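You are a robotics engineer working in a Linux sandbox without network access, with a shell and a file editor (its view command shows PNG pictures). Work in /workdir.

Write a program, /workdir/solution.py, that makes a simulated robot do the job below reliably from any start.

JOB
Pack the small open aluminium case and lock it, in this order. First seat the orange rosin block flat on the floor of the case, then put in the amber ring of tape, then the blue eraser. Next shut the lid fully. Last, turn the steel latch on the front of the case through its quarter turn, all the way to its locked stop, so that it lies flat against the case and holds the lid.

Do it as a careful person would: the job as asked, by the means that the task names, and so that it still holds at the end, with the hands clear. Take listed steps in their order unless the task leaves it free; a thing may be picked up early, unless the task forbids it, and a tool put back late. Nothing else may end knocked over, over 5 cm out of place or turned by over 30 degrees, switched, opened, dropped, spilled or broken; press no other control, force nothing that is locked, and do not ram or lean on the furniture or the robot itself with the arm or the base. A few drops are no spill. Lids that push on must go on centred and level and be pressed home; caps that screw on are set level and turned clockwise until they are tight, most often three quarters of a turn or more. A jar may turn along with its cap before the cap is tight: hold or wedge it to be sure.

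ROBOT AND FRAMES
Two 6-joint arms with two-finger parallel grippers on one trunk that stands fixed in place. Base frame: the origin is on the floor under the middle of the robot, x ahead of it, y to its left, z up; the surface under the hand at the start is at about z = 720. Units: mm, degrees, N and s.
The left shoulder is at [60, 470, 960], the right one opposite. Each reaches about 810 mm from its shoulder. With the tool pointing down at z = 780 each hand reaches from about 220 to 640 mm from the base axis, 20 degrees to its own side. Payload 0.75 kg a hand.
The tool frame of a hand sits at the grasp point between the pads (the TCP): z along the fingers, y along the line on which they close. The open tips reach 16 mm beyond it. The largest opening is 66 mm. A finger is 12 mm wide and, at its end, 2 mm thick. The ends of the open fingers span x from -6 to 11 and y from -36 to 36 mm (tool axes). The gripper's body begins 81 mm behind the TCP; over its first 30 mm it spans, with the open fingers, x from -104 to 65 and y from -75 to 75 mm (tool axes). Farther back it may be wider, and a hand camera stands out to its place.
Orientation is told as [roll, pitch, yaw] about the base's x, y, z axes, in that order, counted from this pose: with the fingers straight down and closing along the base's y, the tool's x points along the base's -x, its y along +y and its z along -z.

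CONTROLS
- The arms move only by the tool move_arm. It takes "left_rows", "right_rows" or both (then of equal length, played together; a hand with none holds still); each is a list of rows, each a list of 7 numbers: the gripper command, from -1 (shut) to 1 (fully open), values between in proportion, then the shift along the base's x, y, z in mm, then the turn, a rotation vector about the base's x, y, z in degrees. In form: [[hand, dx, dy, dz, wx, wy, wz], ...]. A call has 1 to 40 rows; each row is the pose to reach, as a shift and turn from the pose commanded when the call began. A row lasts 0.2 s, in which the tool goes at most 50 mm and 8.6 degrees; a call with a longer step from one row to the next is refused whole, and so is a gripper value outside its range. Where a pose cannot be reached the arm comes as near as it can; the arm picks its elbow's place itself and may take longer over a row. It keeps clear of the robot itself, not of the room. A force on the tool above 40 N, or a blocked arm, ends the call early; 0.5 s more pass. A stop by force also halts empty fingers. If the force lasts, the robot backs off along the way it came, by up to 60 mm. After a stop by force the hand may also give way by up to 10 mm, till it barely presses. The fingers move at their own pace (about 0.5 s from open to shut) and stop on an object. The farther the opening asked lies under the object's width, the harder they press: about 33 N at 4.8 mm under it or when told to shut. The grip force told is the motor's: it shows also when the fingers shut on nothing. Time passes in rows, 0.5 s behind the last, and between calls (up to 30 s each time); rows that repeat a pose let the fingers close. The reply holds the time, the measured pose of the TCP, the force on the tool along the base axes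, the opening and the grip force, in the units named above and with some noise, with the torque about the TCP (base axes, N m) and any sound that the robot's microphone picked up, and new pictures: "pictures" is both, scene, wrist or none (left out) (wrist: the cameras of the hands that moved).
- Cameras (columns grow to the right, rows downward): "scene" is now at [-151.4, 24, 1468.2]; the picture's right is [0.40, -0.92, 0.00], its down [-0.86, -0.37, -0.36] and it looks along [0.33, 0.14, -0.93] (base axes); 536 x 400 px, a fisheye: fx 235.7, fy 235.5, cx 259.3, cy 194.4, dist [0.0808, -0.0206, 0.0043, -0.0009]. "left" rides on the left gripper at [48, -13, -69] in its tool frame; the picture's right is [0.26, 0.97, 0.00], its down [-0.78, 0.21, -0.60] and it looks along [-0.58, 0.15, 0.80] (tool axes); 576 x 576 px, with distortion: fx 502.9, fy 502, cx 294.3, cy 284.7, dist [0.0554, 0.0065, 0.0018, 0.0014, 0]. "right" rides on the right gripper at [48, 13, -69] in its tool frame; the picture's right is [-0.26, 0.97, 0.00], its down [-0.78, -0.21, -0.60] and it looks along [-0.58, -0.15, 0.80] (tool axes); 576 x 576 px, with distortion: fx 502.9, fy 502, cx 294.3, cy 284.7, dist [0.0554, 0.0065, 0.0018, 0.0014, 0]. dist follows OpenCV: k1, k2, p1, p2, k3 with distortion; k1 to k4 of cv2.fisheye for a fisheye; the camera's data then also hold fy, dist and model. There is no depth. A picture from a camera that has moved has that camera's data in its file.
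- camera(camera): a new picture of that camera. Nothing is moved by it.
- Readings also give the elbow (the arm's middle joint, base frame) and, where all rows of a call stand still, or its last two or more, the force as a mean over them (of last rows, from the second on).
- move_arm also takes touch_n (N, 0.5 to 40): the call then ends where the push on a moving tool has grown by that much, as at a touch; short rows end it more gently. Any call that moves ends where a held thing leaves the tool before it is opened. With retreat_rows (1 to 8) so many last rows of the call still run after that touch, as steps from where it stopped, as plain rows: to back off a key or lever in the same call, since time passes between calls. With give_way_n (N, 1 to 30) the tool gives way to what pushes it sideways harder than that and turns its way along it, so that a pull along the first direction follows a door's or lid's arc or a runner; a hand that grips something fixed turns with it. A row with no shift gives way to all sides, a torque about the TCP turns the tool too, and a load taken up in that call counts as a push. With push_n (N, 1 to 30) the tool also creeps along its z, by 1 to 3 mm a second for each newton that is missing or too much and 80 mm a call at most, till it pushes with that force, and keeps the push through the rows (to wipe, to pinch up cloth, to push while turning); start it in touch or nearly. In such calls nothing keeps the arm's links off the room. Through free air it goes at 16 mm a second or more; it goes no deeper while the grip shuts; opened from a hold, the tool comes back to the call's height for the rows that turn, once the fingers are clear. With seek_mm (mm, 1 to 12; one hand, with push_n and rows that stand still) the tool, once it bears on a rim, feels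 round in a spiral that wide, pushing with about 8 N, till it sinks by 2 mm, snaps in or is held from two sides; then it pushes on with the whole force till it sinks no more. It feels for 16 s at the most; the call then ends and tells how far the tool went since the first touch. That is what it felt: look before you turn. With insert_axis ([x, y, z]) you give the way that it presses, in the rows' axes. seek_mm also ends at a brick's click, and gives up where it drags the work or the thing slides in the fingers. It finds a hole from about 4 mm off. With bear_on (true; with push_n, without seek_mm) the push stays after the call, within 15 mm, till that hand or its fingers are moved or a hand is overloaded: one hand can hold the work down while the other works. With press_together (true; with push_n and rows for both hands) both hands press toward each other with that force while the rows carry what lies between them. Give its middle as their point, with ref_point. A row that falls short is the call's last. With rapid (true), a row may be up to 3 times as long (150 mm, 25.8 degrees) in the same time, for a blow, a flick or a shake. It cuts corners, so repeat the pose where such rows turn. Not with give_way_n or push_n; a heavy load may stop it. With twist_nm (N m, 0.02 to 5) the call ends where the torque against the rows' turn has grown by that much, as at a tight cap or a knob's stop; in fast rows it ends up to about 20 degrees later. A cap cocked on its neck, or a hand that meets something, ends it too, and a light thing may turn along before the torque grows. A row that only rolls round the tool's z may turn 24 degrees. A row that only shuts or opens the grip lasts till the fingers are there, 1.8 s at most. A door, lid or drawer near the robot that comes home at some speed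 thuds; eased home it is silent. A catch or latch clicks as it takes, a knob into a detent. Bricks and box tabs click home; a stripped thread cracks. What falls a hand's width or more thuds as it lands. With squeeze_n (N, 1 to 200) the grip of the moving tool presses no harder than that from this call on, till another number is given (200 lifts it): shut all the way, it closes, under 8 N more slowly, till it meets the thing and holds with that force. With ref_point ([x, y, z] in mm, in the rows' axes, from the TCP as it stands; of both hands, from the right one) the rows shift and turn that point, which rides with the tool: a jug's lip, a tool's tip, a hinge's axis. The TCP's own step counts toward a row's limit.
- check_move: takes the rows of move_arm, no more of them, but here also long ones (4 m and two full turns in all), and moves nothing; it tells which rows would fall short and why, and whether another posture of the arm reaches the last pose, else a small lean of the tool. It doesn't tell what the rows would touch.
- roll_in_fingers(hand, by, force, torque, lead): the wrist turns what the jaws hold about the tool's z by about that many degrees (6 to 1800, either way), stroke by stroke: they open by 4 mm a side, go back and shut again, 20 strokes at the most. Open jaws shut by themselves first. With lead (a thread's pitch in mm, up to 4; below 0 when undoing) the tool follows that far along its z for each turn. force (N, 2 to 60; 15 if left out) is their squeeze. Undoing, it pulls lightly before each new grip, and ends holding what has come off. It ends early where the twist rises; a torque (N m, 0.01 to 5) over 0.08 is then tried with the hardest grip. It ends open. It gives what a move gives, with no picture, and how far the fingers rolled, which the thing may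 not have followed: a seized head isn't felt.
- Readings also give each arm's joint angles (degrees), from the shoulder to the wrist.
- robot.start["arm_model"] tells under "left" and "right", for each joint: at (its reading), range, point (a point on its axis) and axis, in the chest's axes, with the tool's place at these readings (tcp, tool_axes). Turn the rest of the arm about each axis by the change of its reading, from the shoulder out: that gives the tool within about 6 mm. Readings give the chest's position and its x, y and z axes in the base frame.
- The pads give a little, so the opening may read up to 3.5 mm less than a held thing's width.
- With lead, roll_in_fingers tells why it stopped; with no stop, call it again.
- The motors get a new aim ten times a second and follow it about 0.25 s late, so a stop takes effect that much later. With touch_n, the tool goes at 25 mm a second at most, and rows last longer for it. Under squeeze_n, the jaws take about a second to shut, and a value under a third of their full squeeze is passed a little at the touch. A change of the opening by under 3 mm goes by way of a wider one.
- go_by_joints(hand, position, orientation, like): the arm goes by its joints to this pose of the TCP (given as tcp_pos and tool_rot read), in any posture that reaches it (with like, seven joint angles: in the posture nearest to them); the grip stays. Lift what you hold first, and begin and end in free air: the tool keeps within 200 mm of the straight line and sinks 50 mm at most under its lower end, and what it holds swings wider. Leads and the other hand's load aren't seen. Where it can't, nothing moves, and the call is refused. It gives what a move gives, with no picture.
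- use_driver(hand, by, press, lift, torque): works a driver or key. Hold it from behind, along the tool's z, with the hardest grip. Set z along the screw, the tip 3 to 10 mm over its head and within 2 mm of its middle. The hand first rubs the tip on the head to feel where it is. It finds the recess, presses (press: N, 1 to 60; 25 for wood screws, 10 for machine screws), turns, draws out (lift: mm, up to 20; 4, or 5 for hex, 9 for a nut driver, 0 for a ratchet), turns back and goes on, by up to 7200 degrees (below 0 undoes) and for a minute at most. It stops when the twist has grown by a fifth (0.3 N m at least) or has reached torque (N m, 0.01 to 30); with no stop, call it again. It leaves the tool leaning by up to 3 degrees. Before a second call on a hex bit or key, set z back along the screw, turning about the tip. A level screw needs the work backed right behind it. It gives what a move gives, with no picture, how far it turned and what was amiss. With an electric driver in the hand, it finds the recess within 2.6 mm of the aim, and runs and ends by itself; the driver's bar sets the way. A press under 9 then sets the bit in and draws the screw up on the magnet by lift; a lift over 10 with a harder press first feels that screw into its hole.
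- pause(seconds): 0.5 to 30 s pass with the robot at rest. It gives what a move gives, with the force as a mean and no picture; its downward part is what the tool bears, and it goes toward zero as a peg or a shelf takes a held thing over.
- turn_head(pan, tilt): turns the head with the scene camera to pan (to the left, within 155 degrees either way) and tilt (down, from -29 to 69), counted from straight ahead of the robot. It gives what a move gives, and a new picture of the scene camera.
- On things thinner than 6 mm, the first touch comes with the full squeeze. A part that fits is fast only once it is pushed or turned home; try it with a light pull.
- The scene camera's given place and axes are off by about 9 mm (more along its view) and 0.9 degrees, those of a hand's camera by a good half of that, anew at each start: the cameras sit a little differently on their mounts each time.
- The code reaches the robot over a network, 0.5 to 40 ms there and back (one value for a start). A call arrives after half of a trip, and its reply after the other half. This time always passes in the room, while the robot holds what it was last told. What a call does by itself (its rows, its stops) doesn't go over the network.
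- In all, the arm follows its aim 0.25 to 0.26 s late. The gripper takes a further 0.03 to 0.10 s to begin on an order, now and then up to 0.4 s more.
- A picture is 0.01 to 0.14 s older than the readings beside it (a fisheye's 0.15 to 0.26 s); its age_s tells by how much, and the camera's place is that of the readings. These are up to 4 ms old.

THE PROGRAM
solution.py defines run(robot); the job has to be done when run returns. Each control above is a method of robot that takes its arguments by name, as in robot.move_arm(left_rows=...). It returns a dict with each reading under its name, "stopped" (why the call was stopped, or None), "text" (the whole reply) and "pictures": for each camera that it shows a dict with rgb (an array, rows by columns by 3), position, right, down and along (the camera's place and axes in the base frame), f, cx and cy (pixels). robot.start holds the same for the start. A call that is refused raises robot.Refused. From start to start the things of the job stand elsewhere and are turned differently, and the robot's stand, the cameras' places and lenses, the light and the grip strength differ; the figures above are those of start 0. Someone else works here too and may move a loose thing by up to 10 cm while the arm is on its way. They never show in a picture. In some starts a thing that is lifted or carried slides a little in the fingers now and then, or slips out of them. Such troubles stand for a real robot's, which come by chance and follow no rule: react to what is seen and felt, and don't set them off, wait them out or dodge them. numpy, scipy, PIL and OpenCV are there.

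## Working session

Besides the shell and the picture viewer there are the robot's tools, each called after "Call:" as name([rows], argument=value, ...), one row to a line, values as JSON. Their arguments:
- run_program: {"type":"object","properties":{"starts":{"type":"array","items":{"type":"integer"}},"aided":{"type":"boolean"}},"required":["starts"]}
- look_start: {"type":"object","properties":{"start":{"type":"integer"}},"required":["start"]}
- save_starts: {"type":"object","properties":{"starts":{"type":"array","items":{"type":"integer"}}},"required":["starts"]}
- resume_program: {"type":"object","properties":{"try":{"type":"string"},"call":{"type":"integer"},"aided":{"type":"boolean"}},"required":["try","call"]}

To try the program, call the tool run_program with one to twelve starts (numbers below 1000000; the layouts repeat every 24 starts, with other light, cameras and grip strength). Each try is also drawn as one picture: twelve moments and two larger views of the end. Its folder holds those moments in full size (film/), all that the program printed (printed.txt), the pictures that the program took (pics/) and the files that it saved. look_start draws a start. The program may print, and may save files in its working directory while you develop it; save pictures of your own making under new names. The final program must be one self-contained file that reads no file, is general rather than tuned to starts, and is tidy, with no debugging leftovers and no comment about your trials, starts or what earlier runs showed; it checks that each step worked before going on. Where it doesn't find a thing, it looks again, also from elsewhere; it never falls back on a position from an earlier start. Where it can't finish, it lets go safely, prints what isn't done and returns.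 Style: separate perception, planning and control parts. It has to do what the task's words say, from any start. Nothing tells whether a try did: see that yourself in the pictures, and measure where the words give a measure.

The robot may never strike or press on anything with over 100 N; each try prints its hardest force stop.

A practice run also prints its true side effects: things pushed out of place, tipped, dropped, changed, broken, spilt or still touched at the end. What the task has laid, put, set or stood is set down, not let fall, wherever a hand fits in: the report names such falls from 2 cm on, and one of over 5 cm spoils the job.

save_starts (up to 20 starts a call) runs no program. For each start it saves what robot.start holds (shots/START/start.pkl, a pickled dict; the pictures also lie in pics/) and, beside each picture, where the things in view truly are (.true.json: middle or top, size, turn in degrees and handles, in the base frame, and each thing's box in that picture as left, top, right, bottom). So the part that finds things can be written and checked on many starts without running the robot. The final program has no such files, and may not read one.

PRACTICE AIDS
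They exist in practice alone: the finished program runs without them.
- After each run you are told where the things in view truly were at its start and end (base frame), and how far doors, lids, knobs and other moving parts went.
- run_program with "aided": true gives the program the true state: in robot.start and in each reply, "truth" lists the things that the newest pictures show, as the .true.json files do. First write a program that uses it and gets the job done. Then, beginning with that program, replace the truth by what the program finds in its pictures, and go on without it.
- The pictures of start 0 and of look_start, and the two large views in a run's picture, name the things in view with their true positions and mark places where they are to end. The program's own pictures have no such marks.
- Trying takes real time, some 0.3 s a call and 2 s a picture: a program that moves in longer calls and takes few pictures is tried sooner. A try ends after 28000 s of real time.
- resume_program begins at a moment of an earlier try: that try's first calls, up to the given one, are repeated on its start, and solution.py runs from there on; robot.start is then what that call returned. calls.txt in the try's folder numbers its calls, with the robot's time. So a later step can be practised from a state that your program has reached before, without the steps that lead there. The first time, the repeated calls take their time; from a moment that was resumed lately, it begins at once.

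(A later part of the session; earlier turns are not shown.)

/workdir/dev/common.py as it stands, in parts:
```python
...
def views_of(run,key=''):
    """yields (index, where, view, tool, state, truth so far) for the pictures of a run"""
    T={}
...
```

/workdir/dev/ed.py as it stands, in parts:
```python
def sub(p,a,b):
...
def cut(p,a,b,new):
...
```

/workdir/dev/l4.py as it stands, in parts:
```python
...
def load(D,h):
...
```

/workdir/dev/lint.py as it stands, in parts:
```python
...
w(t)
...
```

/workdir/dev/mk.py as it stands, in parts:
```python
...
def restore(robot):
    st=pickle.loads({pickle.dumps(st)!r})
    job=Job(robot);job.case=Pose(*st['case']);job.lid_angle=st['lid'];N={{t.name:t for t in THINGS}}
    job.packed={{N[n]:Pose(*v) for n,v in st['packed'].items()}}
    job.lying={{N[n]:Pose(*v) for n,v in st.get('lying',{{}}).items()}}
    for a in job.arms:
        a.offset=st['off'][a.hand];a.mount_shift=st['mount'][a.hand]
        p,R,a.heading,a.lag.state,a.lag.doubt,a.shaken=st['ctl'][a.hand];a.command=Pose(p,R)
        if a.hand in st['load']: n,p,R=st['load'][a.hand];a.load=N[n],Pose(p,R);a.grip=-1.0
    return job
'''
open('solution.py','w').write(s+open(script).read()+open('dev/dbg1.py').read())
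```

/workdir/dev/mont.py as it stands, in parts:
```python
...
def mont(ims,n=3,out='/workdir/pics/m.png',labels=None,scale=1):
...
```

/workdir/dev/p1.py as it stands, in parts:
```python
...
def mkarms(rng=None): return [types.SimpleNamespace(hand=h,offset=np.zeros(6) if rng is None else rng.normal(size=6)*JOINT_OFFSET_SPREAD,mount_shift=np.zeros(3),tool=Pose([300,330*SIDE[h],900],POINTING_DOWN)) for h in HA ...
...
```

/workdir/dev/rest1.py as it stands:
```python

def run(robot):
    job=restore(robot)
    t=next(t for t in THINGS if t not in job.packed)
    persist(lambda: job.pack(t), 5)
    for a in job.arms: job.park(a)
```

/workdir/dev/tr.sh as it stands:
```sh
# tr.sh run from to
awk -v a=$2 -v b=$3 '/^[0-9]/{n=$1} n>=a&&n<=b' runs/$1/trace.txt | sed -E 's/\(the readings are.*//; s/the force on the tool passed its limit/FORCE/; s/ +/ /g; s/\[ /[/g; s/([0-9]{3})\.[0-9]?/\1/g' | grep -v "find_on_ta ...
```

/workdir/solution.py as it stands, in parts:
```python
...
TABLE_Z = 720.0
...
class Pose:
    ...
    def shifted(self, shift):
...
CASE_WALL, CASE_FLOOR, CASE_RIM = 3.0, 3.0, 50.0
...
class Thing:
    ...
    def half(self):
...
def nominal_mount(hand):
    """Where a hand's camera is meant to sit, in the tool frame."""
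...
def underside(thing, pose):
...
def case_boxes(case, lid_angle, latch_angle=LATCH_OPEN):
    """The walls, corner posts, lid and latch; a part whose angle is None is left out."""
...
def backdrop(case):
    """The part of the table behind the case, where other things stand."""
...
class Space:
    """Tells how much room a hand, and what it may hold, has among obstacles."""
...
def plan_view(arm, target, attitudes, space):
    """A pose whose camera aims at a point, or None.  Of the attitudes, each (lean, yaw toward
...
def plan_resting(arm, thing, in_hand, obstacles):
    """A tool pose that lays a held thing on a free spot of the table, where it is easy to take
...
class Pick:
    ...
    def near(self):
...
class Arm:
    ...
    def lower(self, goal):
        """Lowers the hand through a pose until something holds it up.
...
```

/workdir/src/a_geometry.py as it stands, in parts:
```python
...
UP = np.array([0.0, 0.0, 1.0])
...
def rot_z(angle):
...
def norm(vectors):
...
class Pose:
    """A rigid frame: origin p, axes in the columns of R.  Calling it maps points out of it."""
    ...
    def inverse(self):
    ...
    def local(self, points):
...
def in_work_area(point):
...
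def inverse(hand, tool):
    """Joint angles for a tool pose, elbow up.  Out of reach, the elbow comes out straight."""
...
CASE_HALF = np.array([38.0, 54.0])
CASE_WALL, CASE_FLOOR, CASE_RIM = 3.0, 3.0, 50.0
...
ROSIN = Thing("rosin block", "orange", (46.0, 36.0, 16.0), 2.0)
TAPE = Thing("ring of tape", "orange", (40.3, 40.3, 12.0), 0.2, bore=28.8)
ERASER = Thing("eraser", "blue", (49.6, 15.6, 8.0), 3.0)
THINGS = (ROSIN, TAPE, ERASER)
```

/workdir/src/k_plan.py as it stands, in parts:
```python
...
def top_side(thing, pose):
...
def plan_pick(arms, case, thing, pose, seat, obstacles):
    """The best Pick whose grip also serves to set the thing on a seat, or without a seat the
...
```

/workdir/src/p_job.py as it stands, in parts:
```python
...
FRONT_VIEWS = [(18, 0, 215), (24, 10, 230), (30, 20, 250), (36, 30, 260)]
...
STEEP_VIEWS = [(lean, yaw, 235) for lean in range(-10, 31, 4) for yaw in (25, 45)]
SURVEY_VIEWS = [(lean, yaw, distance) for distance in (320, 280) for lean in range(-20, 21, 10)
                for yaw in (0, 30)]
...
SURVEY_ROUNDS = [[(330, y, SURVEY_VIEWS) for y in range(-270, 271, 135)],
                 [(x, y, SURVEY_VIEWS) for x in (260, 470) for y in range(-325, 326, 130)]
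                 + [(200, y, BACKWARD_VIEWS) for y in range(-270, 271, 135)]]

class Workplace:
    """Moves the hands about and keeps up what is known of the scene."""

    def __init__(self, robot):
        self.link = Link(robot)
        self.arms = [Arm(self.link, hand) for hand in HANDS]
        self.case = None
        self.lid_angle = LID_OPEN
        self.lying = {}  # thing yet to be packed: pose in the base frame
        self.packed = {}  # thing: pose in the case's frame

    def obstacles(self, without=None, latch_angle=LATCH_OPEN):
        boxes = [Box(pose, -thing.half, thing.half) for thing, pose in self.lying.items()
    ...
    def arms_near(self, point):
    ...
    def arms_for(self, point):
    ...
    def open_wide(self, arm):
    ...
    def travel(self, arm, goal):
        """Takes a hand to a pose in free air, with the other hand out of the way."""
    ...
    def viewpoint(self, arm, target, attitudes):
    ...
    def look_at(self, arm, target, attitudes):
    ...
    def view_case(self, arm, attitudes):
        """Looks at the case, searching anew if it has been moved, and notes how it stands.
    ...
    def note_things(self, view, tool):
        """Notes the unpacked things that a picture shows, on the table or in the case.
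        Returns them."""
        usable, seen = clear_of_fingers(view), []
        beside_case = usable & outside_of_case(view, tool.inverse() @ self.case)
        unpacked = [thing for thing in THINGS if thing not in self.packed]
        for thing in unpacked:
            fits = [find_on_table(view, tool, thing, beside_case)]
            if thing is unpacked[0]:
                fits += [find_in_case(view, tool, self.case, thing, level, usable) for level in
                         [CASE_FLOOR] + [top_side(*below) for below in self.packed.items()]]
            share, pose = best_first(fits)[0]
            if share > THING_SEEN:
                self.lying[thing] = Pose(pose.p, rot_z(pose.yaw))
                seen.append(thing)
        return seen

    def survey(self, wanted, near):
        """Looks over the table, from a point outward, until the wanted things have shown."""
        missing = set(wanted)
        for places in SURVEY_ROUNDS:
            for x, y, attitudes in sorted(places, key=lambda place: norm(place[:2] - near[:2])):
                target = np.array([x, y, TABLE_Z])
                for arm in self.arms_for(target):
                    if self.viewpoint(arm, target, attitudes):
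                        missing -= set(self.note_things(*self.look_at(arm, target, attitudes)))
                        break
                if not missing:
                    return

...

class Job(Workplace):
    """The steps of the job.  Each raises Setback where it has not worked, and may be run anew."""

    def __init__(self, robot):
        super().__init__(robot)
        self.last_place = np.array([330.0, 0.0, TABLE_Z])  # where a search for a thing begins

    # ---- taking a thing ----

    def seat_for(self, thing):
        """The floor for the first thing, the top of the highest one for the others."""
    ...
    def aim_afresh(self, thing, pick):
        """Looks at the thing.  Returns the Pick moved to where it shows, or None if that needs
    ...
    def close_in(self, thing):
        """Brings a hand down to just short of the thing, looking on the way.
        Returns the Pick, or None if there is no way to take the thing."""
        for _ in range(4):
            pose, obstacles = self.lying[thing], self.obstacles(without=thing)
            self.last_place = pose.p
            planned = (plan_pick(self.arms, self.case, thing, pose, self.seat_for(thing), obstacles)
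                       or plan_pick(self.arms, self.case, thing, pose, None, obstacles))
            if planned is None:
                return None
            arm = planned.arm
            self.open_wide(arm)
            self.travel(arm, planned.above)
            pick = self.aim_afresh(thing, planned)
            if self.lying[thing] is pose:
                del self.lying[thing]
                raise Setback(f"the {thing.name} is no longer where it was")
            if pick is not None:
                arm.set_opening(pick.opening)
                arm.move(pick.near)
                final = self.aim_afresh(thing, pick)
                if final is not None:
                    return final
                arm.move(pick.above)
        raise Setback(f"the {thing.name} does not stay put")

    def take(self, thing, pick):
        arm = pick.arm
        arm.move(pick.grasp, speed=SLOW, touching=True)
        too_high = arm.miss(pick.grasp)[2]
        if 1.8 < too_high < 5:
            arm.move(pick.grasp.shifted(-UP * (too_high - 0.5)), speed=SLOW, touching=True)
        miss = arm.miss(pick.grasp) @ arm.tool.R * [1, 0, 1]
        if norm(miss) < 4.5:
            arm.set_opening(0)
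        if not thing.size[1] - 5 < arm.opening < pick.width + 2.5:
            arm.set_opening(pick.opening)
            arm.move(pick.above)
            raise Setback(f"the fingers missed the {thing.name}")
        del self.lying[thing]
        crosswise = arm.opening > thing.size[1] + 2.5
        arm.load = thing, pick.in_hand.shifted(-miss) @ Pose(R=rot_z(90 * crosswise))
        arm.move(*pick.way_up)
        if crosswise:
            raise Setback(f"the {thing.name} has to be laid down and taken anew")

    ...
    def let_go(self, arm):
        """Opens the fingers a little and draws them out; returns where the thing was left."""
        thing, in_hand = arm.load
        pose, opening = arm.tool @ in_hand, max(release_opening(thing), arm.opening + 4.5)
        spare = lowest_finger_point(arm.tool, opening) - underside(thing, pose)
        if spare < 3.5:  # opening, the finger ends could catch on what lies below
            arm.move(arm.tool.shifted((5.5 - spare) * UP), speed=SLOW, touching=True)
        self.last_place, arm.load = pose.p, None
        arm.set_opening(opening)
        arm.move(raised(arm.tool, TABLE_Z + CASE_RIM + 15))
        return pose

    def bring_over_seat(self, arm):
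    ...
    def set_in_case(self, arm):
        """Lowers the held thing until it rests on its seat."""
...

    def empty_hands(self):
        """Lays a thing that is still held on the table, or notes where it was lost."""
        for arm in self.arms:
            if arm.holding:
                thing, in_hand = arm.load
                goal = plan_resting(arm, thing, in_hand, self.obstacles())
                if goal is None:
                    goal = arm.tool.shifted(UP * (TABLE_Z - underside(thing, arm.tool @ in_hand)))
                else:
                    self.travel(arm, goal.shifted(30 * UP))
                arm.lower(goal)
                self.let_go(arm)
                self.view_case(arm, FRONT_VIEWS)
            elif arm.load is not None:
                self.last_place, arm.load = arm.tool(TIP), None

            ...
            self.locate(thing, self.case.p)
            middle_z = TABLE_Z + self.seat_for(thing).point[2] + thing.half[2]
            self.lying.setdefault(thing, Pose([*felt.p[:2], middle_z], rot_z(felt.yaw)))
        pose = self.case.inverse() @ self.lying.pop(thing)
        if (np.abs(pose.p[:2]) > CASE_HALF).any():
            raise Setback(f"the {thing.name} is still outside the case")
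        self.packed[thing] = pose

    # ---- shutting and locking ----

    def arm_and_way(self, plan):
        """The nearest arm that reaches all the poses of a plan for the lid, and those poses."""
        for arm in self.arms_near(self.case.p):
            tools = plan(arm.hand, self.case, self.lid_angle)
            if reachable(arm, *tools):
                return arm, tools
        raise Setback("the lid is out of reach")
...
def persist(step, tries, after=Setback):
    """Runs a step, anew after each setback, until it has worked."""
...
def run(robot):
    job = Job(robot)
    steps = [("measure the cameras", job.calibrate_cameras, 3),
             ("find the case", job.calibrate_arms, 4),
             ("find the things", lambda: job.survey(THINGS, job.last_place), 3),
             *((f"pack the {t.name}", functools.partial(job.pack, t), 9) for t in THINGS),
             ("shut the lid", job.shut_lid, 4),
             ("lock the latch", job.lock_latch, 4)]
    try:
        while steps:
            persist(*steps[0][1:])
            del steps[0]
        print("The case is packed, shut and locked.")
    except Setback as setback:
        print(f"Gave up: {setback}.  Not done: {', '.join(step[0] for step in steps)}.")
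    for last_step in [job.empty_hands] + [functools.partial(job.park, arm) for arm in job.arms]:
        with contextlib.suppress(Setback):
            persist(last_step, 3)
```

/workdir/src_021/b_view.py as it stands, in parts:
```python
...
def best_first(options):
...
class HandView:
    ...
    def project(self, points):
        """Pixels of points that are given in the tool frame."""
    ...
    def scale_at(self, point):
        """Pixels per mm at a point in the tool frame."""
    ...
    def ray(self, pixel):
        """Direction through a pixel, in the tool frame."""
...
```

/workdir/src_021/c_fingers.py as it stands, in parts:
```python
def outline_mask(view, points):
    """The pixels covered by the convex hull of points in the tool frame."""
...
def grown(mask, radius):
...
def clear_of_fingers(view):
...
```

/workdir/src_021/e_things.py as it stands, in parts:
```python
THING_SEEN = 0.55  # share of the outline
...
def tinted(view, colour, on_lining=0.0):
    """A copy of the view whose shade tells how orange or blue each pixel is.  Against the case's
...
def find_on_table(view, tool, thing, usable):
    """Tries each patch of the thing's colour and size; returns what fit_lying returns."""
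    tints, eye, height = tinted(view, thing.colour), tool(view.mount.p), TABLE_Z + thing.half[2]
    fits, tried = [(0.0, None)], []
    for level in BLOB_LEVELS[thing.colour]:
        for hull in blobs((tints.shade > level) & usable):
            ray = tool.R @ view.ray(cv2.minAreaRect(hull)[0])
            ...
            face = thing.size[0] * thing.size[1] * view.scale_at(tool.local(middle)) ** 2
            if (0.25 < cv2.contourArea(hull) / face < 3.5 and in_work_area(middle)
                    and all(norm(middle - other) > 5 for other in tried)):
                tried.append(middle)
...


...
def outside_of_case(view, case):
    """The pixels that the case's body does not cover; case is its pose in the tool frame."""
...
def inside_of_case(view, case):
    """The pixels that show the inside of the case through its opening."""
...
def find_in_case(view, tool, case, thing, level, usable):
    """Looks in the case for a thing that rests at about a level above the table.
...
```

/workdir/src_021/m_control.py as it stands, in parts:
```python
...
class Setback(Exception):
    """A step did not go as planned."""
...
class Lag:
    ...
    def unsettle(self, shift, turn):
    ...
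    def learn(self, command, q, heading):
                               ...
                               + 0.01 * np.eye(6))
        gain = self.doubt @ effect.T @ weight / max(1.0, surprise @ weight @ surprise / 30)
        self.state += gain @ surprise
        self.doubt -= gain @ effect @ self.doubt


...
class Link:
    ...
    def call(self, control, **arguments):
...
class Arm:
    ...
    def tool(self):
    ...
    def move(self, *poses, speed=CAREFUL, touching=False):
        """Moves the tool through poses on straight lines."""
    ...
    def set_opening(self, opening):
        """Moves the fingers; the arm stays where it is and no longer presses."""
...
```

```bash
cd /workdir && bash dev/tr.sh 024_start84 66 86 | cut -c1-120 | grep -v find_on; python3 - <<'E'
import sys;sys.path.insert(0,'dev')
from common import *
L=pickle.load(open('runs/024_start84/log.pkl','rb'))
for i in range(77,86):
    c,a,r,st=L[i-1]
    if c=='move_arm':
        k=list(a)[0];print(i,k,len(a[k]),np.array(a[k][-1]),r['time_s'],r[k[:-5]+'_joint angles'],r['stopped'])
print(L[79][2]['text'][-600:])
E
```

```text
66 PIC r rosin=419,0,731 y97 t0;
 fit_case 0.81
 find_in_case 0.87 [420 2.6 729]
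 plan_pick None True
 plan_pick ('right', 'lean 40', np.float64(58.3)) False
67 300s l close_in/travel/park/go to [292 340 875] miss [39.3 6.4 36.4] w 65.5 q109 F12
68 306s r close_in/travel/go to [216 -197 768] miss [2.1 1.2 0.4] w 66.0 q109 F15
69 PIC r
SETBACK the ring of tape is no longer where it was
70 307s l locate/survey/travel/park/go to [292 340 875] miss [38.4 6.6 35.7] w 65.5 q109 F13
71 314s r locate/survey/travel/go to [272 -106 927] miss [1.4 0.6 1.1] w 66.0 q82 F9
72 PIC r
73 316s l locate/survey/travel/park/go to [292 340 875] miss [37.8 6.1 35.4] w 65.5 q109 F12
74 318s r locate/survey/travel/go to [272 -241 927] miss [0.9 -0.8 -0. ] w 66.0 q107 F16
75 PIC r
76 320s r locate/survey/travel/park/go to [292 -340 875] miss [0.9 1. 0.1] w 66.0 q119 F16
77 325s l locate/survey/travel/go to [225 17.1 920] miss [36.9 5.8 33. ] w 65.5 q55 F29
78 PIC l
 find_in_case 0.47 [432 1.7 729 ]
79 330s l locate/survey/travel/go to [267 97.6 934] miss [36. 5.9 30.5] w 65.5 q70 F24
80 PIC l
 plan_pick ('left', 'lean 26', np.float64(58.3)) True
81 337s l close_in/travel/go to [250 100 774] miss [29.7 11.2 16.3] w 65.5 q106 F18
82 PIC l
84 341s l close_in to [234 83.7 741] miss [33.3 6.9 29.5] w 58.5 q107 F8
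85 PIC l
86 346s l take to [226 76.3 725] miss [31.4 6.5 27.9] w 58.5 q107 F7
77 left_rows 19 [   1.    -69.53 -322.56   43.67   -1.37   -8.72  -30.91] 324.9 [62.0, 36.1, 0.0, 54.4, 8.0, 98.7, 31.5] None
79 left_rows 16 [ 1.   43.52 84.49 23.99  1.2  10.09 29.99] 329.8 [47.8, 27.0, 0.0, 69.6, 17.7, 97.4, 47.0] None
81 left_rows 26 [   1.    -19.07    5.26 -176.09  -52.56  -30.72 -120.4 ] 336.8 [44.8, 28.4, 0.0, 105.7, 36.4, 51.3, -111.3] None
83 left_rows 3 [ 0.77 27.57 10.12 15.68  1.08  0.4   0.12] 338.2 [41.4, 28.4, 0.0, 102.0, 33.4, 56.3, -110.1] None
84 left_rows 12 [  0.77 -45.05 -27.52 -49.92  -0.99  -0.55   0.07] 341.2 [48.1, 31.0, 0.0, 106.2, 40.0, 45.5, -112.6] None
taken
```

```bash
cd /workdir && cat > /tmp/e.py <<'E'
exec(open('dev/ed.py').read())
p='src/m_control.py'
sub(p,'''        gain = self.doubt @ effect.T @ weight / max(1.0, surprise @ weight @ surprise / 30)
        self.state += gain @ surprise
        self.doubt -= gain @ effect @ self.doubt
''','''        disbelief = max(1.0, surprise @ weight @ surprise / 30)
        gain = self.doubt @ effect.T @ weight / disbelief
        self.state += gain @ surprise
        self.doubt -= gain @ effect @ self.doubt
        if disbelief > 2:  # believe it if it comes again
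            self.unsettle(*(0.2 * norm(surprise.reshape(2, 3))))
''')
p='src/p_job.py'
cut(p,'        usable, seen = clear_of_fingers(view), []','    def survey(','''        usable, found = clear_of_fingers(view), []
        beside_case = usable & outside_of_case(view, tool.inverse() @ self.case)
        unpacked = [thing for thing in THINGS if thing not in self.packed]
        for thing in unpacked:
            fits = [find_on_table(view, tool, thing, beside_case)]
            if thing is unpacked[0]:
                fits += [find_in_case(view, tool, self.case, thing, level, usable) for level in
                         [CASE_FLOOR] + [top_side(*below) for below in self.packed.items()]]
            share, pose = best_first(fits)[0]
            if share > THING_SEEN:
                found.append((share, thing, Pose(pose.p, rot_z(pose.yaw))))
        for _, thing, pose in reversed(best_first(found)):  # of two in one place the clearer stays
            self.lying = {other: at for other, at in self.lying.items() if norm(at.p - pose.p) > 22}
            self.lying[thing] = pose
        return [thing for _, thing, _ in found if thing in self.lying]

''')
cut(p,'        for _ in range(4):\n            pose, obstacles = self.lying','    def take(','''        for look_closely in (True, True, True, False):
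            if thing not in self.lying:
                break
            pose, obstacles = self.lying[thing], self.obstacles(without=thing)
            self.last_place = pose.p
            planned = (plan_pick(self.arms, self.case, thing, pose, self.seat_for(thing), obstacles)
                       or plan_pick(self.arms, self.case, thing, pose, None, obstacles))
            if planned is None:
                return None
            arm = planned.arm
            self.open_wide(arm)
            self.travel(arm, planned.above)
            pick = self.aim_afresh(thing, planned)
            if self.lying.get(thing) is pose:
                del self.lying[thing]
            if pick is not None:
                arm.set_opening(pick.opening)
                arm.move(pick.near)
                final = self.aim_afresh(thing, pick) if look_closely else pick
                if final is not None:
                    return final
                arm.move(pick.above)
        raise Setback(f"the {thing.name} is no longer where it was")

''')
E
python3 /tmp/e.py && python3 dev/lint.py; cat dev/h4.py; (OMP_NUM_THREADS=1 timeout 550 python3 dev/h4.py 022 023 024 > /tmp/o1 2>&1 & OMP_NUM_THREADS=1 timeout 550 python3 dev/h4.py 020 > /tmp/o2 2>&1; wait); tail -n 40 /tmp/o1 /tmp/o2 | cut -c1-140
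```

```text
unused __matmul__
unused __call__
from common import *
from multiprocessing import Pool
def one(run):
    out=[];L=pickle.load(open(run+'/log.pkl','rb'))
    for i,w,v,tool,st,T in views_of(run):
        if not('survey' in w or 'aim' in w): continue
        case=Pose(*st['case']);us=clear_of_fingers(v)&outside_of_case(v,tool.inverse()@case)
        for th,n in zip(THINGS,('rosin','tape','eraser')):
            if th.name in st['packed']: continue
            s,p=find_on_table(v,tool,th,us)
            t=T.get(n);vis=t and v.within(us,v.project(tool.local(Pose(t['centre'],rot_z(t['yaw']+90*(th is ROSIN)))(th.hull)))).mean()
            d=99 if p is None or t is None else norm(p.p-t['centre'])
            out.append((run[5:],i,'survey' in w,n,s,vis or 0,d))
    return out
if __name__=='__main__':
    R=sum(Pool().map(one,sorted(sum((glob.glob(f'runs/{a}*') for a in sys.argv[1:]),[]))),[])
    for n in('rosin','tape','eraser'):
        for sv in(1,0):
            r=[x for x in R if x[3]==n and x[2]==sv];g=sorted((round(x[4],2),x[0].replace('start',''),x[1]) for x in r if x[5]>.95);b=sorted((round(x[4],2),x[0].replace('start',''),x[1],round(x[6])) for x in r if x[6]>14)[::-1]
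            f=lambda l:'  '.join('%s %s:%s'%x[:3]+''.join(' d%d'%y for y in x[3:]) for x in l)
            print(n,sv,len(g),'med',g[len(g)//2][0],'low',f(g[:5]),'| false',f(b[:3]))
==> /tmp/o1 <==
rosin 1 7 med 0.84 low 0.72 024_84:41  0.82 023_57:33  0.84 023_56:93  0.84 023_57:25  0.85 023_56:31 | false 0.3 023_57:66 d147  0.29 023_5
rosin 0 23 med 0.88 low 0.67 024_84:44  0.78 023_84:30  0.78 023_84:41  0.78 023_84:44  0.78 024_84:19 | false 0.87 023_84:49 d16  0.86 023_
tape 1 9 med 0.84 low 0.0 022_60:25  0.81 022_60:39  0.82 023_84:22  0.84 023_57:22  0.84 023_57:68 | false 0.29 023_57:25 d227  0.28 023_56
tape 0 23 med 0.86 low 0.8 022_60:41  0.84 023_56:120  0.84 024_84:140  0.85 022_60:44  0.85 023_56:117 | false 0.57 023_84:52 d279  0.52 02
eraser 1 13 med 0.94 low 0.89 022_60:13  0.89 022_60:25  0.91 024_84:189  0.92 022_60:7  0.92 023_84:22 | false 0.5 024_84:11 d255  0.5 022_
eraser 0 22 med 0.96 low 0.88 023_57:135  0.88 023_57:138  0.92 023_57:53  0.92 024_84:173  0.93 023_57:50 | false 0.49 023_57:114 d609  0.3

==> /tmp/o2 <==
rosin 1 14 med 0.92 low 0.83 020_40:25  0.84 020_51:27  0.85 020_40:22  0.89 020_49:28  0.91 020_45:37 | false 0.34 020_49:31 d131  0.29 020
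rosin 0 18 med 0.96 low 0.76 020_52:33  0.78 020_52:36  0.82 020_51:29  0.87 020_40:31  0.9 020_51:32 | false 0.0 020_51:25 d99
tape 1 18 med 0.9 low 0.84 020_43:25  0.84 020_52:89  0.87 020_44:25  0.88 020_50:22  0.89 020_40:28 | false 0.37 020_49:28 d143  0.37 020_4
tape 0 26 med 0.86 low 0.78 020_52:56  0.78 020_52:59  0.8 020_52:94  0.83 020_42:58  0.83 020_42:61 | false 0.32 020_50:46 d210  0.25 020_5
eraser 1 11 med 0.95 low 0.85 020_44:37  0.87 020_43:31  0.88 020_49:31  0.93 020_52:22  0.94 020_50:34 | false 0.42 020_50:28 d93  0.42 020
eraser 0 29 med 0.96 low 0.65 020_42:58  0.72 020_44:62  0.73 020_44:65  0.74 020_49:37  0.75 020_44:84 | false 0.42 020_50:71 d556  0.33 02
```

```bash
cd /workdir && cat > /tmp/e.py <<'E'
exec(open('dev/ed.py').read())
p='src/e_things.py'
sub(p,'''            if (0.25 < cv2.contourArea(hull) / face < 3.5 and in_work_area(middle)
                    and all(''','''            grazing = norm(middle - eye) > -1000 * ray[2]
            if (0.25 < cv2.contourArea(hull) / face < 3.5 and in_work_area(middle) and not grazing
                    and all(''')
E
python3 /tmp/e.py; python3 - <<'E'
import sys;sys.path.insert(0,'dev')
from common import *
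ims=[];lab=[]
for run,calls in (('021_start61',(127,130,131,132)),('021_start63',(70,88,51))):
    for i,w,v,tool,st,T in views_of('runs/'+run,'view_case'):
        if any(c<=i<=c+5 for c in calls):
            c=v.project(tool.local(Pose(*st['case'])(UP*40))).astype(int);ims.append(np.ascontiguousarray(v.rgb[max(0,c[1]-150):c[1]+150,c[0]-150:c[0]+150].astype(np.uint8)));lab.append(run[-2:]+':%d'%i)
mont(ims,5,'/tmp/a.png',lab,.9)
E
bash dev/tr.sh 021_start61 126 133 | grep -v " to "
```

```text
127 PIC l tape=479,9,745 y-42 t0; eraser=459,36,731 y-154 t90;
 find_held 0.01 [3.8 -0. 4.2] [-0. -2.8 -0. ]
SETBACK the eraser has left the fingers
130 PIC l
 fit_case 0.90
133 PIC r
 fit_case 0.90
 find_in_case 0.47 [464 39.9 727]
```

View /tmp/a.png

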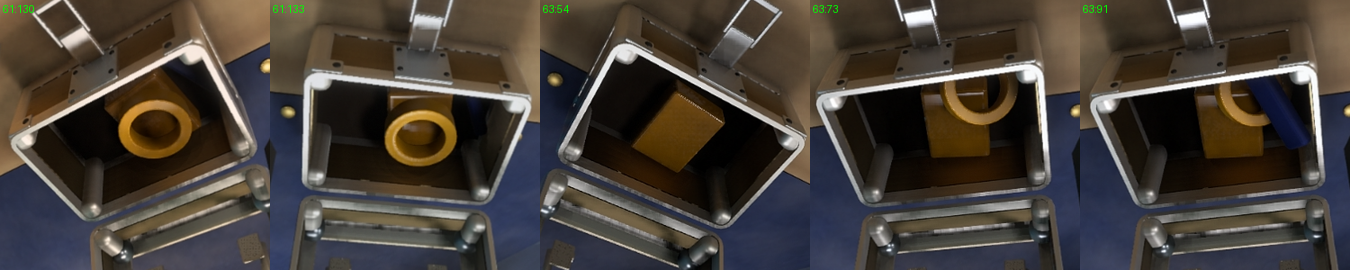

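```bash
cd /workdir && cat > /tmp/e.py <<'E'
exec(open('dev/ed.py').read())
p='src/p_job.py'
sub(p,'''SURVEY_VIEWS = [''','''SIDE_VIEWS = [(lean, yaw, 220) for yaw in (95, 85, 70) for lean in range(-12, 21, 4)]
SURVEY_VIEWS = [''')
cut(p,'    def survey(','\n\nclass Job','''    def scan(self, arms, target, attitudes):
        """Looks at a point with the first arm that can; returns the things that it notes."""
        arm = next((arm for arm in arms if self.viewpoint(arm, target, attitudes)), None)
        return self.note_things(*self.look_at(arm, target, attitudes)) if arm else []

    def survey(self, wanted, near):
        """Looks over the table, from a point outward, until the wanted things have shown."""
        for places in SURVEY_ROUNDS:
            for x, y, attitudes in sorted(places, key=lambda place: norm(place[:2] - near[:2])):
                if all(thing in self.lying for thing in wanted):
                    return
                target = np.array([x, y, TABLE_Z])
                self.scan(self.arms_for(target), target, attitudes)

    def locate(self, thing, near):
        """Looks for a thing in the case, if the point is close to it, and then on the table."""
        if norm((near - self.case.p)[:2]) < 120:
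            for arm in self.arms_near(self.case.p):
                if (thing in self.note_things(*self.view_case(arm, STEEP_VIEWS)[:2])
                        or thing in self.scan([arm], self.case(30 * UP), SIDE_VIEWS)):
                    return
        self.survey([thing], near)
''')
E
python3 /tmp/e.py; python3 dev/lint.py; python3 - <<'E'
import sys;sys.path.insert(0,'dev')
from p1 import *
for cx,cy in((420,0),(420,50),(470,0),(470,-50),(520,0)):
    case=Pose([cx,cy,720]);sp=Space(case_boxes(case,100)+[backdrop(case)],66);o=[]
    for a in mkarms():
        t=plan_view(a,case(30*UP),SIDE_VIEWS,sp);o+=[a.hand[0],t and inverse(a.hand,t).round(),t and case.local(t(nominal_mount(a.hand).p)).round()]
    print(cx,cy,*o)
E
python3 dev/mk.py 021_start61 127 dev/rest1.py; sed -i 's/^    job=restore(robot)$/    job=restore(robot);job.last_place=job.case.p/' solution.py
```

```text
unused __call__
unused __matmul__
420 0 l [ 51.  43.  61.  -2.  79. -33.] [-41. 105. 219.] r [ 51.  43.  61.  -2.  79. -33.] [ -41. -105.  219.]
420 50 l [ 50.  42.  63.  -8.  84. -43.] [-25.  83. 232.] r [ 52.  44.  61.   2.  72. -34.] [ -43. -130.  202.]
470 0 l [ 45.  43.  63.   3.  71. -41.] [-43. 130. 202.] r [ 45.  43.  63.   3.  71. -41.] [ -43. -130.  202.]
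470 -50 l [ 46.  45.  62.   8.  64. -43.] [-45. 152. 182.] r [ 43.  43.  61.  -3.  79. -51.] [ -22. -110.  219.]
520 0 l [ 38.  46.  61.  10.  66. -50.] [-45. 152. 182.] r [ 38.  46.  61.  10.  66. -50.] [ -45. -152.  182.]
camera set_in_case/bring_over_seat/check_load
```

Call:
resume_program(try="021_start61", call=127, aided=true)

```text
start 61: the program ran to its end; ended at 877 s after 225 calls; force stops 0; side effects: none; picture: runs/025_start61/film.png
truly, at the start (base frame, mm): rosin block middle [388.0, -53.0, 728.0], turned 174.0 degrees; amber tape roll middle [332.0, 82.0, 726.0], turned -9.0 degrees; blue eraser middle [389.0, 172.0, 724.0], turned -129.0 degrees; parts case lid middle [537.0, 0.0, 805.0], turned to 100.0 degrees (shut 0.0, open 100.0); parts case latch middle [415.0, 0.0, 743.0], turned to 80.0 degrees (shut 0.0, open 80.0); parts case handle middle [554.0, 0.0, 817.0], turned to 0.0 degrees (shut 0.0, open 178.0); aluminium parts case middle [470.0, 0.0, 745.0], turned -90.0 degrees; glass screen guard middle [602.0, 171.0, 720.0], turned 142.0 degrees; repair book cover middle [595.0, 338.0, 734.0], turned to -0.0 degrees (shut 0.0, open 180.0); repair book middle [595.0, 338.0, 727.0], turned 86.0 degrees; sealed cleaner tin middle [679.0, 74.0, 788.0], turned 83.0 degrees; lamp lower arm middle [789.0, 208.0, 942.0], turned to -0.0 degrees (shut -15.0, open 35.0); steel parts dish middle [540.0, 455.0, 728.0], turned 90.0 degrees; navy curtain middle [575.0, -482.0, 1033.0], its own corners [[555.0, -649.0, 153.0], [583.0, -308.0, 154.0], [587.0, -305.0, 1910.0], [569.0, -650.0, 1910.0]], 2% lying open; white wiping rag middle [693.0, 213.0, 724.0], its own corners [[693.0, 115.0, 721.0], [628.0, 207.0,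 721.0], [696.0, 307.0, 721.0], [631.0, 221.0, 723.0]], 58% lying open; alcohol bottle cap middle [719.0, -152.0, 822.0], turned 72.0 degrees
truly, at the end (base frame, mm): rosin block middle [479.0, 9.0, 731.0], turned 99.0 degrees; parts case top [470.0, 0.0, 723.0], turned -90.0 degrees; amber tape roll middle [479.0, 9.0, 745.0], turned -42.0 degrees; blue eraser middle [459.0, 36.0, 731.0], turned -154.0 degrees; parts case lid middle [537.0, 0.0, 805.0], turned to 100.0 degrees (shut 0.0, open 100.0); parts case latch middle [415.0, 0.0, 743.0], turned to 80.0 degrees (shut 0.0, open 80.0); steel parts dish middle [540.0, 455.0, 728.0], turned 90.0 degrees; repair book cover middle [595.0, 338.0, 734.0], turned to -0.0 degrees (shut 0.0, open 180.0); repair book middle [595.0, 338.0, 727.0], turned 86.0 degrees; navy curtain middle [575.0, -482.0, 1033.0], its own corners [[555.0, -649.0, 153.0], [583.0, -308.0, 154.0], [587.0, -305.0, 1910.0], [569.0, -650.0, 1910.0]], 2% lying open; heating mat plug middle [490.0, 640.0, 753.0], turned 90.0 degrees; aluminium parts case middle [470.0, 0.0, 745.0], turned -90.0 degrees; parts case handle middle [554.0, 0.0, 817.0], turned to 0.1 degrees (shut 0.0, open 178.0); toothpick pot cap middle [709.0, -226.0, 784.0], turned 90.0 degrees; white wiping rag middle [693.0, 213.0, 724.0], its own corners [[693.0, 115.0, 721.0], [628.0, 207.0, 721.0], [696.0, 307.0, 721.0], [631.0, 221.0, 723.0]], 58% lying open; desk lamp cord middle [711.0, 427.0, 731.0]
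truly, parts that move: parts case lid turns from 0 (shut) to 100 (open) degrees: 100 at the start, 100 to 100 on the way, 100 at the end; parts case latch turns from 0 (shut) to 80 (open) degrees: 80 at the start, 80 to 80 on the way, 80 at the end; parts case handle turns from 0 (shut) to 178 (open) degrees: 0 at the start, 0 to 0.1 on the way, 0.1 at the end; repair book cover turns from 0 (shut) to 180 (open) degrees: -0 at the start, -0 to -0 on the way, -0 at the end; lamp lower arm turns from -15 (shut) to 35 (open) degrees: -0 at the start, -0 to -0 on the way, -0 at the end; nipper handle turns from 0 (shut) to 28 (open) degrees: -0 at the start, -0 to -0 on the way, -0 at the end
the eraser is not to be seen; trying again
the eraser is not to be seen; trying again
the eraser is not to be seen; trying again
```

```bash
cd /workdir && bash dev/tr.sh 025_start61 0 12 | cut -c1-100; cat > dev/cv.py <<'E'
"""cv.py run scale call...: the case in those pictures"""
from common import *
ims=[];lab=[]
for i,w,v,tool,st,T in views_of('runs/'+sys.argv[1]):
    if str(i) in sys.argv[3:]:
        c=v.project(tool.local(Pose(*st['case'])(UP*40))).astype(int).clip(150,426);ims.append(np.ascontiguousarray(v.rgb[c[1]-150:c[1]+150,c[0]-150:c[0]+150].astype(np.uint8)));lab.append(i)
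mont(ims,5,'/tmp/a.png',lab,float(sys.argv[2]))
E
python3 dev/cv.py 025_start61 1 $(seq 1 11)
```

```text
2 280s l locate/view_case/travel/go to [390 44.8 861] miss [0.6 0.7 -0.2] w 65.6 q69 F25
3 PIC l rosin=479,9,731 y99 t0; tape=479,9,745 y-42 t0; eraser=459,36,731 y-154 t90; lid=100; latch=
 fit_case 0.89
 find_in_case 0.41 [478 39.2 727 ]
 find_in_case 0.42 [466 41.9 743]
 find_in_case 0.41 [457 43.8 755]
4 286s l locate/scan/travel/go to [451 82.8 832] miss [0.4 0.6 0.9] w 65.6 q66 F25
5 PIC l
6 292s l locate/view_case/travel/park/go to [292 340 875] miss [1.3 -0.4 1.3] w 65.6 q119 F17
7 296s r locate/view_case/travel/go to [379 -19.9 862 ] miss [0.5 0.4 0.6] w 65.9 q62 F25
8 PIC r
 fit_case 0.91
9 301s r locate/scan/travel/go to [446 -78.1 832] miss [-0. 0.1 0.2] w 65.9 q67 F10
10 PIC r
11 307s r locate/survey/scan/travel/park/go to [292 -340 875] miss [1.2 1.2 1.4] w 65.9 q119 F15
12 312s l locate/survey/scan/travel/go to [207 21.2 896] miss [0. -0.2 -1. ] w 65.6 q81 F20
```

View /tmp/a.png

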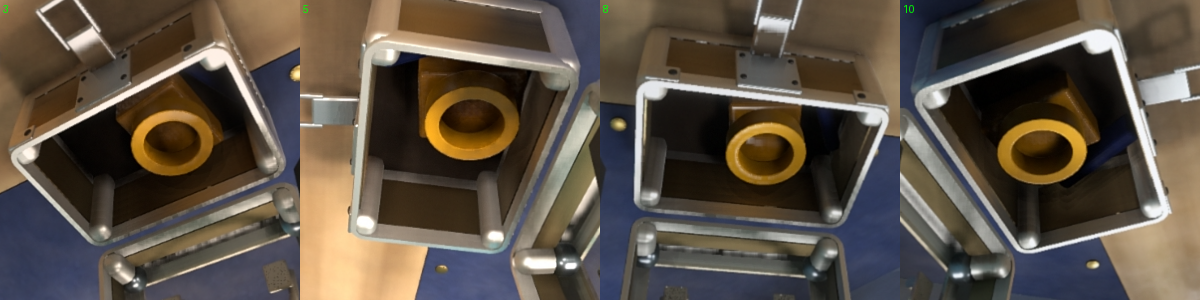

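```bash
cd /workdir && cat > dev/h7.py <<'E'
from common import *
N={t.name:t for t in THINGS}
def area(v,case,thing,others,level):
    mask=clear_of_fingers(v)&inside_of_case(v,case)
    for o,p in others: mask&=~grown(outline_mask(v,p(o.hull)),10)
    m=(tinted(v,thing.colour,1.0).shade>level)&mask
    return (~grown(~m,2)).sum()/v.scale_at(case.p)**2
R={}
for run in sorted(sum((glob.glob(f'runs/{a}*') for a in sys.argv[1:]),[])):
    for i,w,v,tool,st,T in views_of(run,'locate/'):
        if 'survey' in w or (i>40 and '025' in run) or (i>200): continue
        case=Pose(*st['case']);ti=tool.inverse()
        P={th:Pose(T[n]['centre'],rot_z(T[n]['yaw']+90*(th is ROSIN))) for th,n in zip(THINGS,('rosin','tape','eraser')) if n in T}
        ins={th for th,p in P.items() if (np.abs(case.local(p.p)[:2])<CASE_HALF).all()}
        for th,levels in((ERASER,(.2,.35,.5)),(TAPE,(5.,5.3,5.6))):
            if th is TAPE and ERASER in ins: continue
            R.setdefault((th.name,th in ins),[]).append(([round(area(v,ti@case,th,[(ROSIN,ti@P[ROSIN])]*(th is TAPE and ROSIN in ins),l)) for l in levels],run[5:].replace('start',''),i))
for k,r in R.items():
    print(k,len(r))
    for j in range(3): print('   ',*['%d %s:%d '%(x[0][j],x[1],x[2]) for x in sorted(r,key=lambda x:x[0][j]*(1 if k[1] else -1))[:7]])
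E
OMP_NUM_THREADS=1 python3 dev/h7.py 017 018 019 020 021 023 024 025
```

```text
('eraser', False) 89
    24 017_23:130  3 017_23:52  1 020_44:60  1 020_44:81  0 017_10:51  0 017_10:54  0 017_10:102 
    0 017_10:51  0 017_10:54  0 017_10:102  0 017_13:67  0 017_13:73  0 017_13:135  0 017_2:59 
    0 017_10:51  0 017_10:54  0 017_10:102  0 017_13:67  0 017_13:73  0 017_13:135  0 017_2:59 
('ring of tape', False) 52
    437 018_22:66  368 018_22:55  362 019_38:54  317 017_23:56  267 021_61:70  265 019_36:47  216 017_13:67 
    108 017_23:56  99 018_22:66  76 017_22:61  71 018_22:69  63 020_40:51  57 017_13:67  50 017_5:54 
    12 020_40:51  0 017_10:51  0 017_10:54  0 017_13:67  0 017_13:73  0 017_2:59  0 017_2:63 
('ring of tape', True) 37
    32 019_31:72  35 024_84:158  44 024_84:160  48 020_45:86  52 018_17:76  54 020_48:75  57 018_13:95 
    12 019_31:72  15 024_84:158  18 018_17:76  19 020_45:86  20 024_84:160  23 020_48:75  24 018_13:95 
    0 017_23:130  0 018_13:95  0 018_13:98  0 018_22:93  0 019_31:72  0 019_35:75  0 019_38:75 
('eraser', True) 38
    5 021_61:130  9 021_61:182  18 025_61:5  21 025_61:3  71 025_61:8  72 021_61:133  78 021_61:185 
    0 021_61:130  0 021_61:182  0 025_61:3  14 025_61:5  33 021_61:133  33 025_61:8  35 021_61:185 
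    0 021_61:130  0 021_61:182  0 025_61:3  8 025_61:5  9 025_61:8  11 021_61:133  12 021_61:185 
```

```bash
cd /workdir && cat > /tmp/e.py <<'E'
exec(open('dev/ed.py').read())
p='src/p_job.py'
sub(p,'''        self.last_place = np.array([330.0, 0.0, TABLE_Z])  # where a search for a thing begins
''','''        self.last_known = dict.fromkeys(THINGS, Pose(SEARCH_ORIGIN))  # seen or held there
''')
sub(p,'''

class Workplace:''','''SEARCH_ORIGIN = np.array([300.0, 0.0, TABLE_Z])


class Workplace:''')
sub(p,'self.last_place = pose.p','self.last_known[thing] = pose')
sub(p,'self.last_place, arm.load = pose.p, None','self.last_known[thing], arm.load = pose, None')
sub(p,'''"""Opens the fingers a little and draws them out; returns where the thing was left."""''','''"""Opens the fingers a little and draws them out."""''')
sub(p,'''TABLE_Z + CASE_RIM + 15))
        return pose
''','''TABLE_Z + CASE_RIM + 15))
''')
cut(p,'    def empty_hands(self):','    # ---- shutting and locking','''    def lay_aside(self, arm):
        """Lays the held thing on a free spot of the table, or else sets it straight down."""
        thing, in_hand = arm.load
        goal = plan_resting(arm, thing, in_hand, self.obstacles())
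        if goal is None:
            goal = arm.tool.shifted(UP * (TABLE_Z - underside(thing, arm.tool @ in_hand)))
        else:
            self.travel(arm, goal.shifted(30 * UP))
        arm.lower(goal)
        self.let_go(arm)

    def empty_hands(self):
        """Lays down a thing that is still held, or notes where it was lost."""
        for arm in self.arms:
            if arm.holding:
                self.lay_aside(arm)
                self.view_case(arm, FRONT_VIEWS)
            elif arm.load is not None:
                thing, in_hand = arm.load
                self.last_known[thing], arm.load = arm.tool @ in_hand, None

    def pack(self, thing):
        """Takes a thing, wherever it lies, and sets it on its seat.  Where it has fallen into
        the case so that no fingers fit round it, it stays."""
        self.empty_hands()
        if thing not in self.lying:
            self.locate(thing, self.last_known[thing].p)
        pick = self.close_in(thing) if thing in self.lying else None
        if pick is not None:
            self.take(thing, pick)
            persist(lambda: self.set_in_case(pick.arm), 3, after=Stop)
            self.let_go(pick.arm)
            self.locate(thing, self.case.p)
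        seen = thing in self.lying
        pose = self.case.inverse() @ self.lying.pop(thing, self.last_known[thing])
        if (np.abs(pose.p[:2]) > CASE_HALF).any():
            raise Setback(f"the {thing.name} is " + ("outside the case" if seen else "not in sight"))
        if not seen:
            print(f"The {thing.name} left the fingers in the case and is hidden there.")
            height = self.seat_for(thing).point[2] + thing.half[2]
            pose = Pose([*pose.p[:2], height], rot_z(pose.yaw))
        self.packed[thing] = pose

''')
sub(p,'job.survey(THINGS, job.last_place)','job.survey(THINGS, SEARCH_ORIGIN)')
E
python3 /tmp/e.py; python3 dev/lint.py; grep -n "last_place" src/*.py; sed -n 5,22p src/p_job.py; awk 'length>100' src/*.py; sed -i 's/job.last_place/SEARCH_ORIGIN/g' dev/stage.py; cat src/*.py dev/dbg1.py > solution.py
```

```text
unused __call__
unused __matmul__
long 1716             raise Setback(f"the {thing.name} is " + ("outsid
# ======================================================================================

# Attitudes of a looking hand: lean, yaw toward the other arm's side, distance.
WIDE_VIEWS = [(12, 0, 370), (5, 15, 350), (15, 20, 350)]
FRONT_VIEWS = [(18, 0, 215), (24, 10, 230), (30, 20, 250), (36, 30, 260)]
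CALIBRATION_VIEWS = [[(10, 0, 260), (18, 5, 260), (26, 15, 260)],
                     [(12, 42, 215), (20, 42, 230)],
                     [(24, -12, 185), (24, 0, 195), (30, 0, 200), (28, 15, 215)]]
STEEP_VIEWS = [(lean, yaw, 235) for lean in range(-10, 31, 4) for yaw in (25, 45)]
SIDE_VIEWS = [(lean, yaw, 220) for yaw in (95, 85, 70) for lean in range(-12, 21, 4)]
SURVEY_VIEWS = [(lean, yaw, distance) for distance in (320, 280) for lean in range(-20, 21, 10)
                for yaw in (0, 30)]
BACKWARD_VIEWS = [(lean, yaw, 280) for yaw in (165, 140) for lean in (10, 17, 3)]
# Rounds of places to look at; the backward views reach under the robot's platform.
SURVEY_ROUNDS = [[(330, y, SURVEY_VIEWS) for y in range(-270, 271, 135)],
                 [(x, y, SURVEY_VIEWS) for x in (260, 470) for y in range(-325, 326, 130)]
                 + [(200, y, BACKWARD_VIEWS) for y in range(-270, 271, 135)]]
SEARCH_ORIGIN = np.array([300.0, 0.0, TABLE_Z])
            raise Setback(f"the {thing.name} is " + ("outside the case" if seen else "not in sight"))
```

```bash
cd /workdir && cat > /tmp/e.py <<'E'
exec(open('dev/ed.py').read())
p='src/p_job.py'
sub(p,'''            raise Setback(f"the {thing.name} is " + ("outside the case" if seen else "not in sight"))''',
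'''            raise Setback(f"the {thing.name} is not {'in the case' if seen else 'to be seen'}")''')
sub(p,'''        self.packed = {}  # thing: pose in the case's frame
''','''        self.packed = {}  # thing: pose in the case's frame
        self.handled = set()  # only these things can have got into the case
''')
sub(p,'''        unpacked = [thing for thing in THINGS if thing not in self.packed]
        for thing in unpacked:
''','''        for thing in [thing for thing in THINGS if thing not in self.packed]:
''')
sub(p,'if thing is unpacked[0]:','if thing in self.handled:')
sub(p,'''        del self.lying[thing]
        crosswise''','''        del self.lying[thing]
        self.handled.add(thing)
        crosswise''')
sub('dev/mk.py',"    return job\n","    job.handled={t for t in THINGS if t not in job.lying}\n    return job\n")
E
python3 /tmp/e.py; python3 dev/lint.py; cat src/*.py dev/dbg1.py > solution.py
```

```text
unused __matmul__
unused __call__
```

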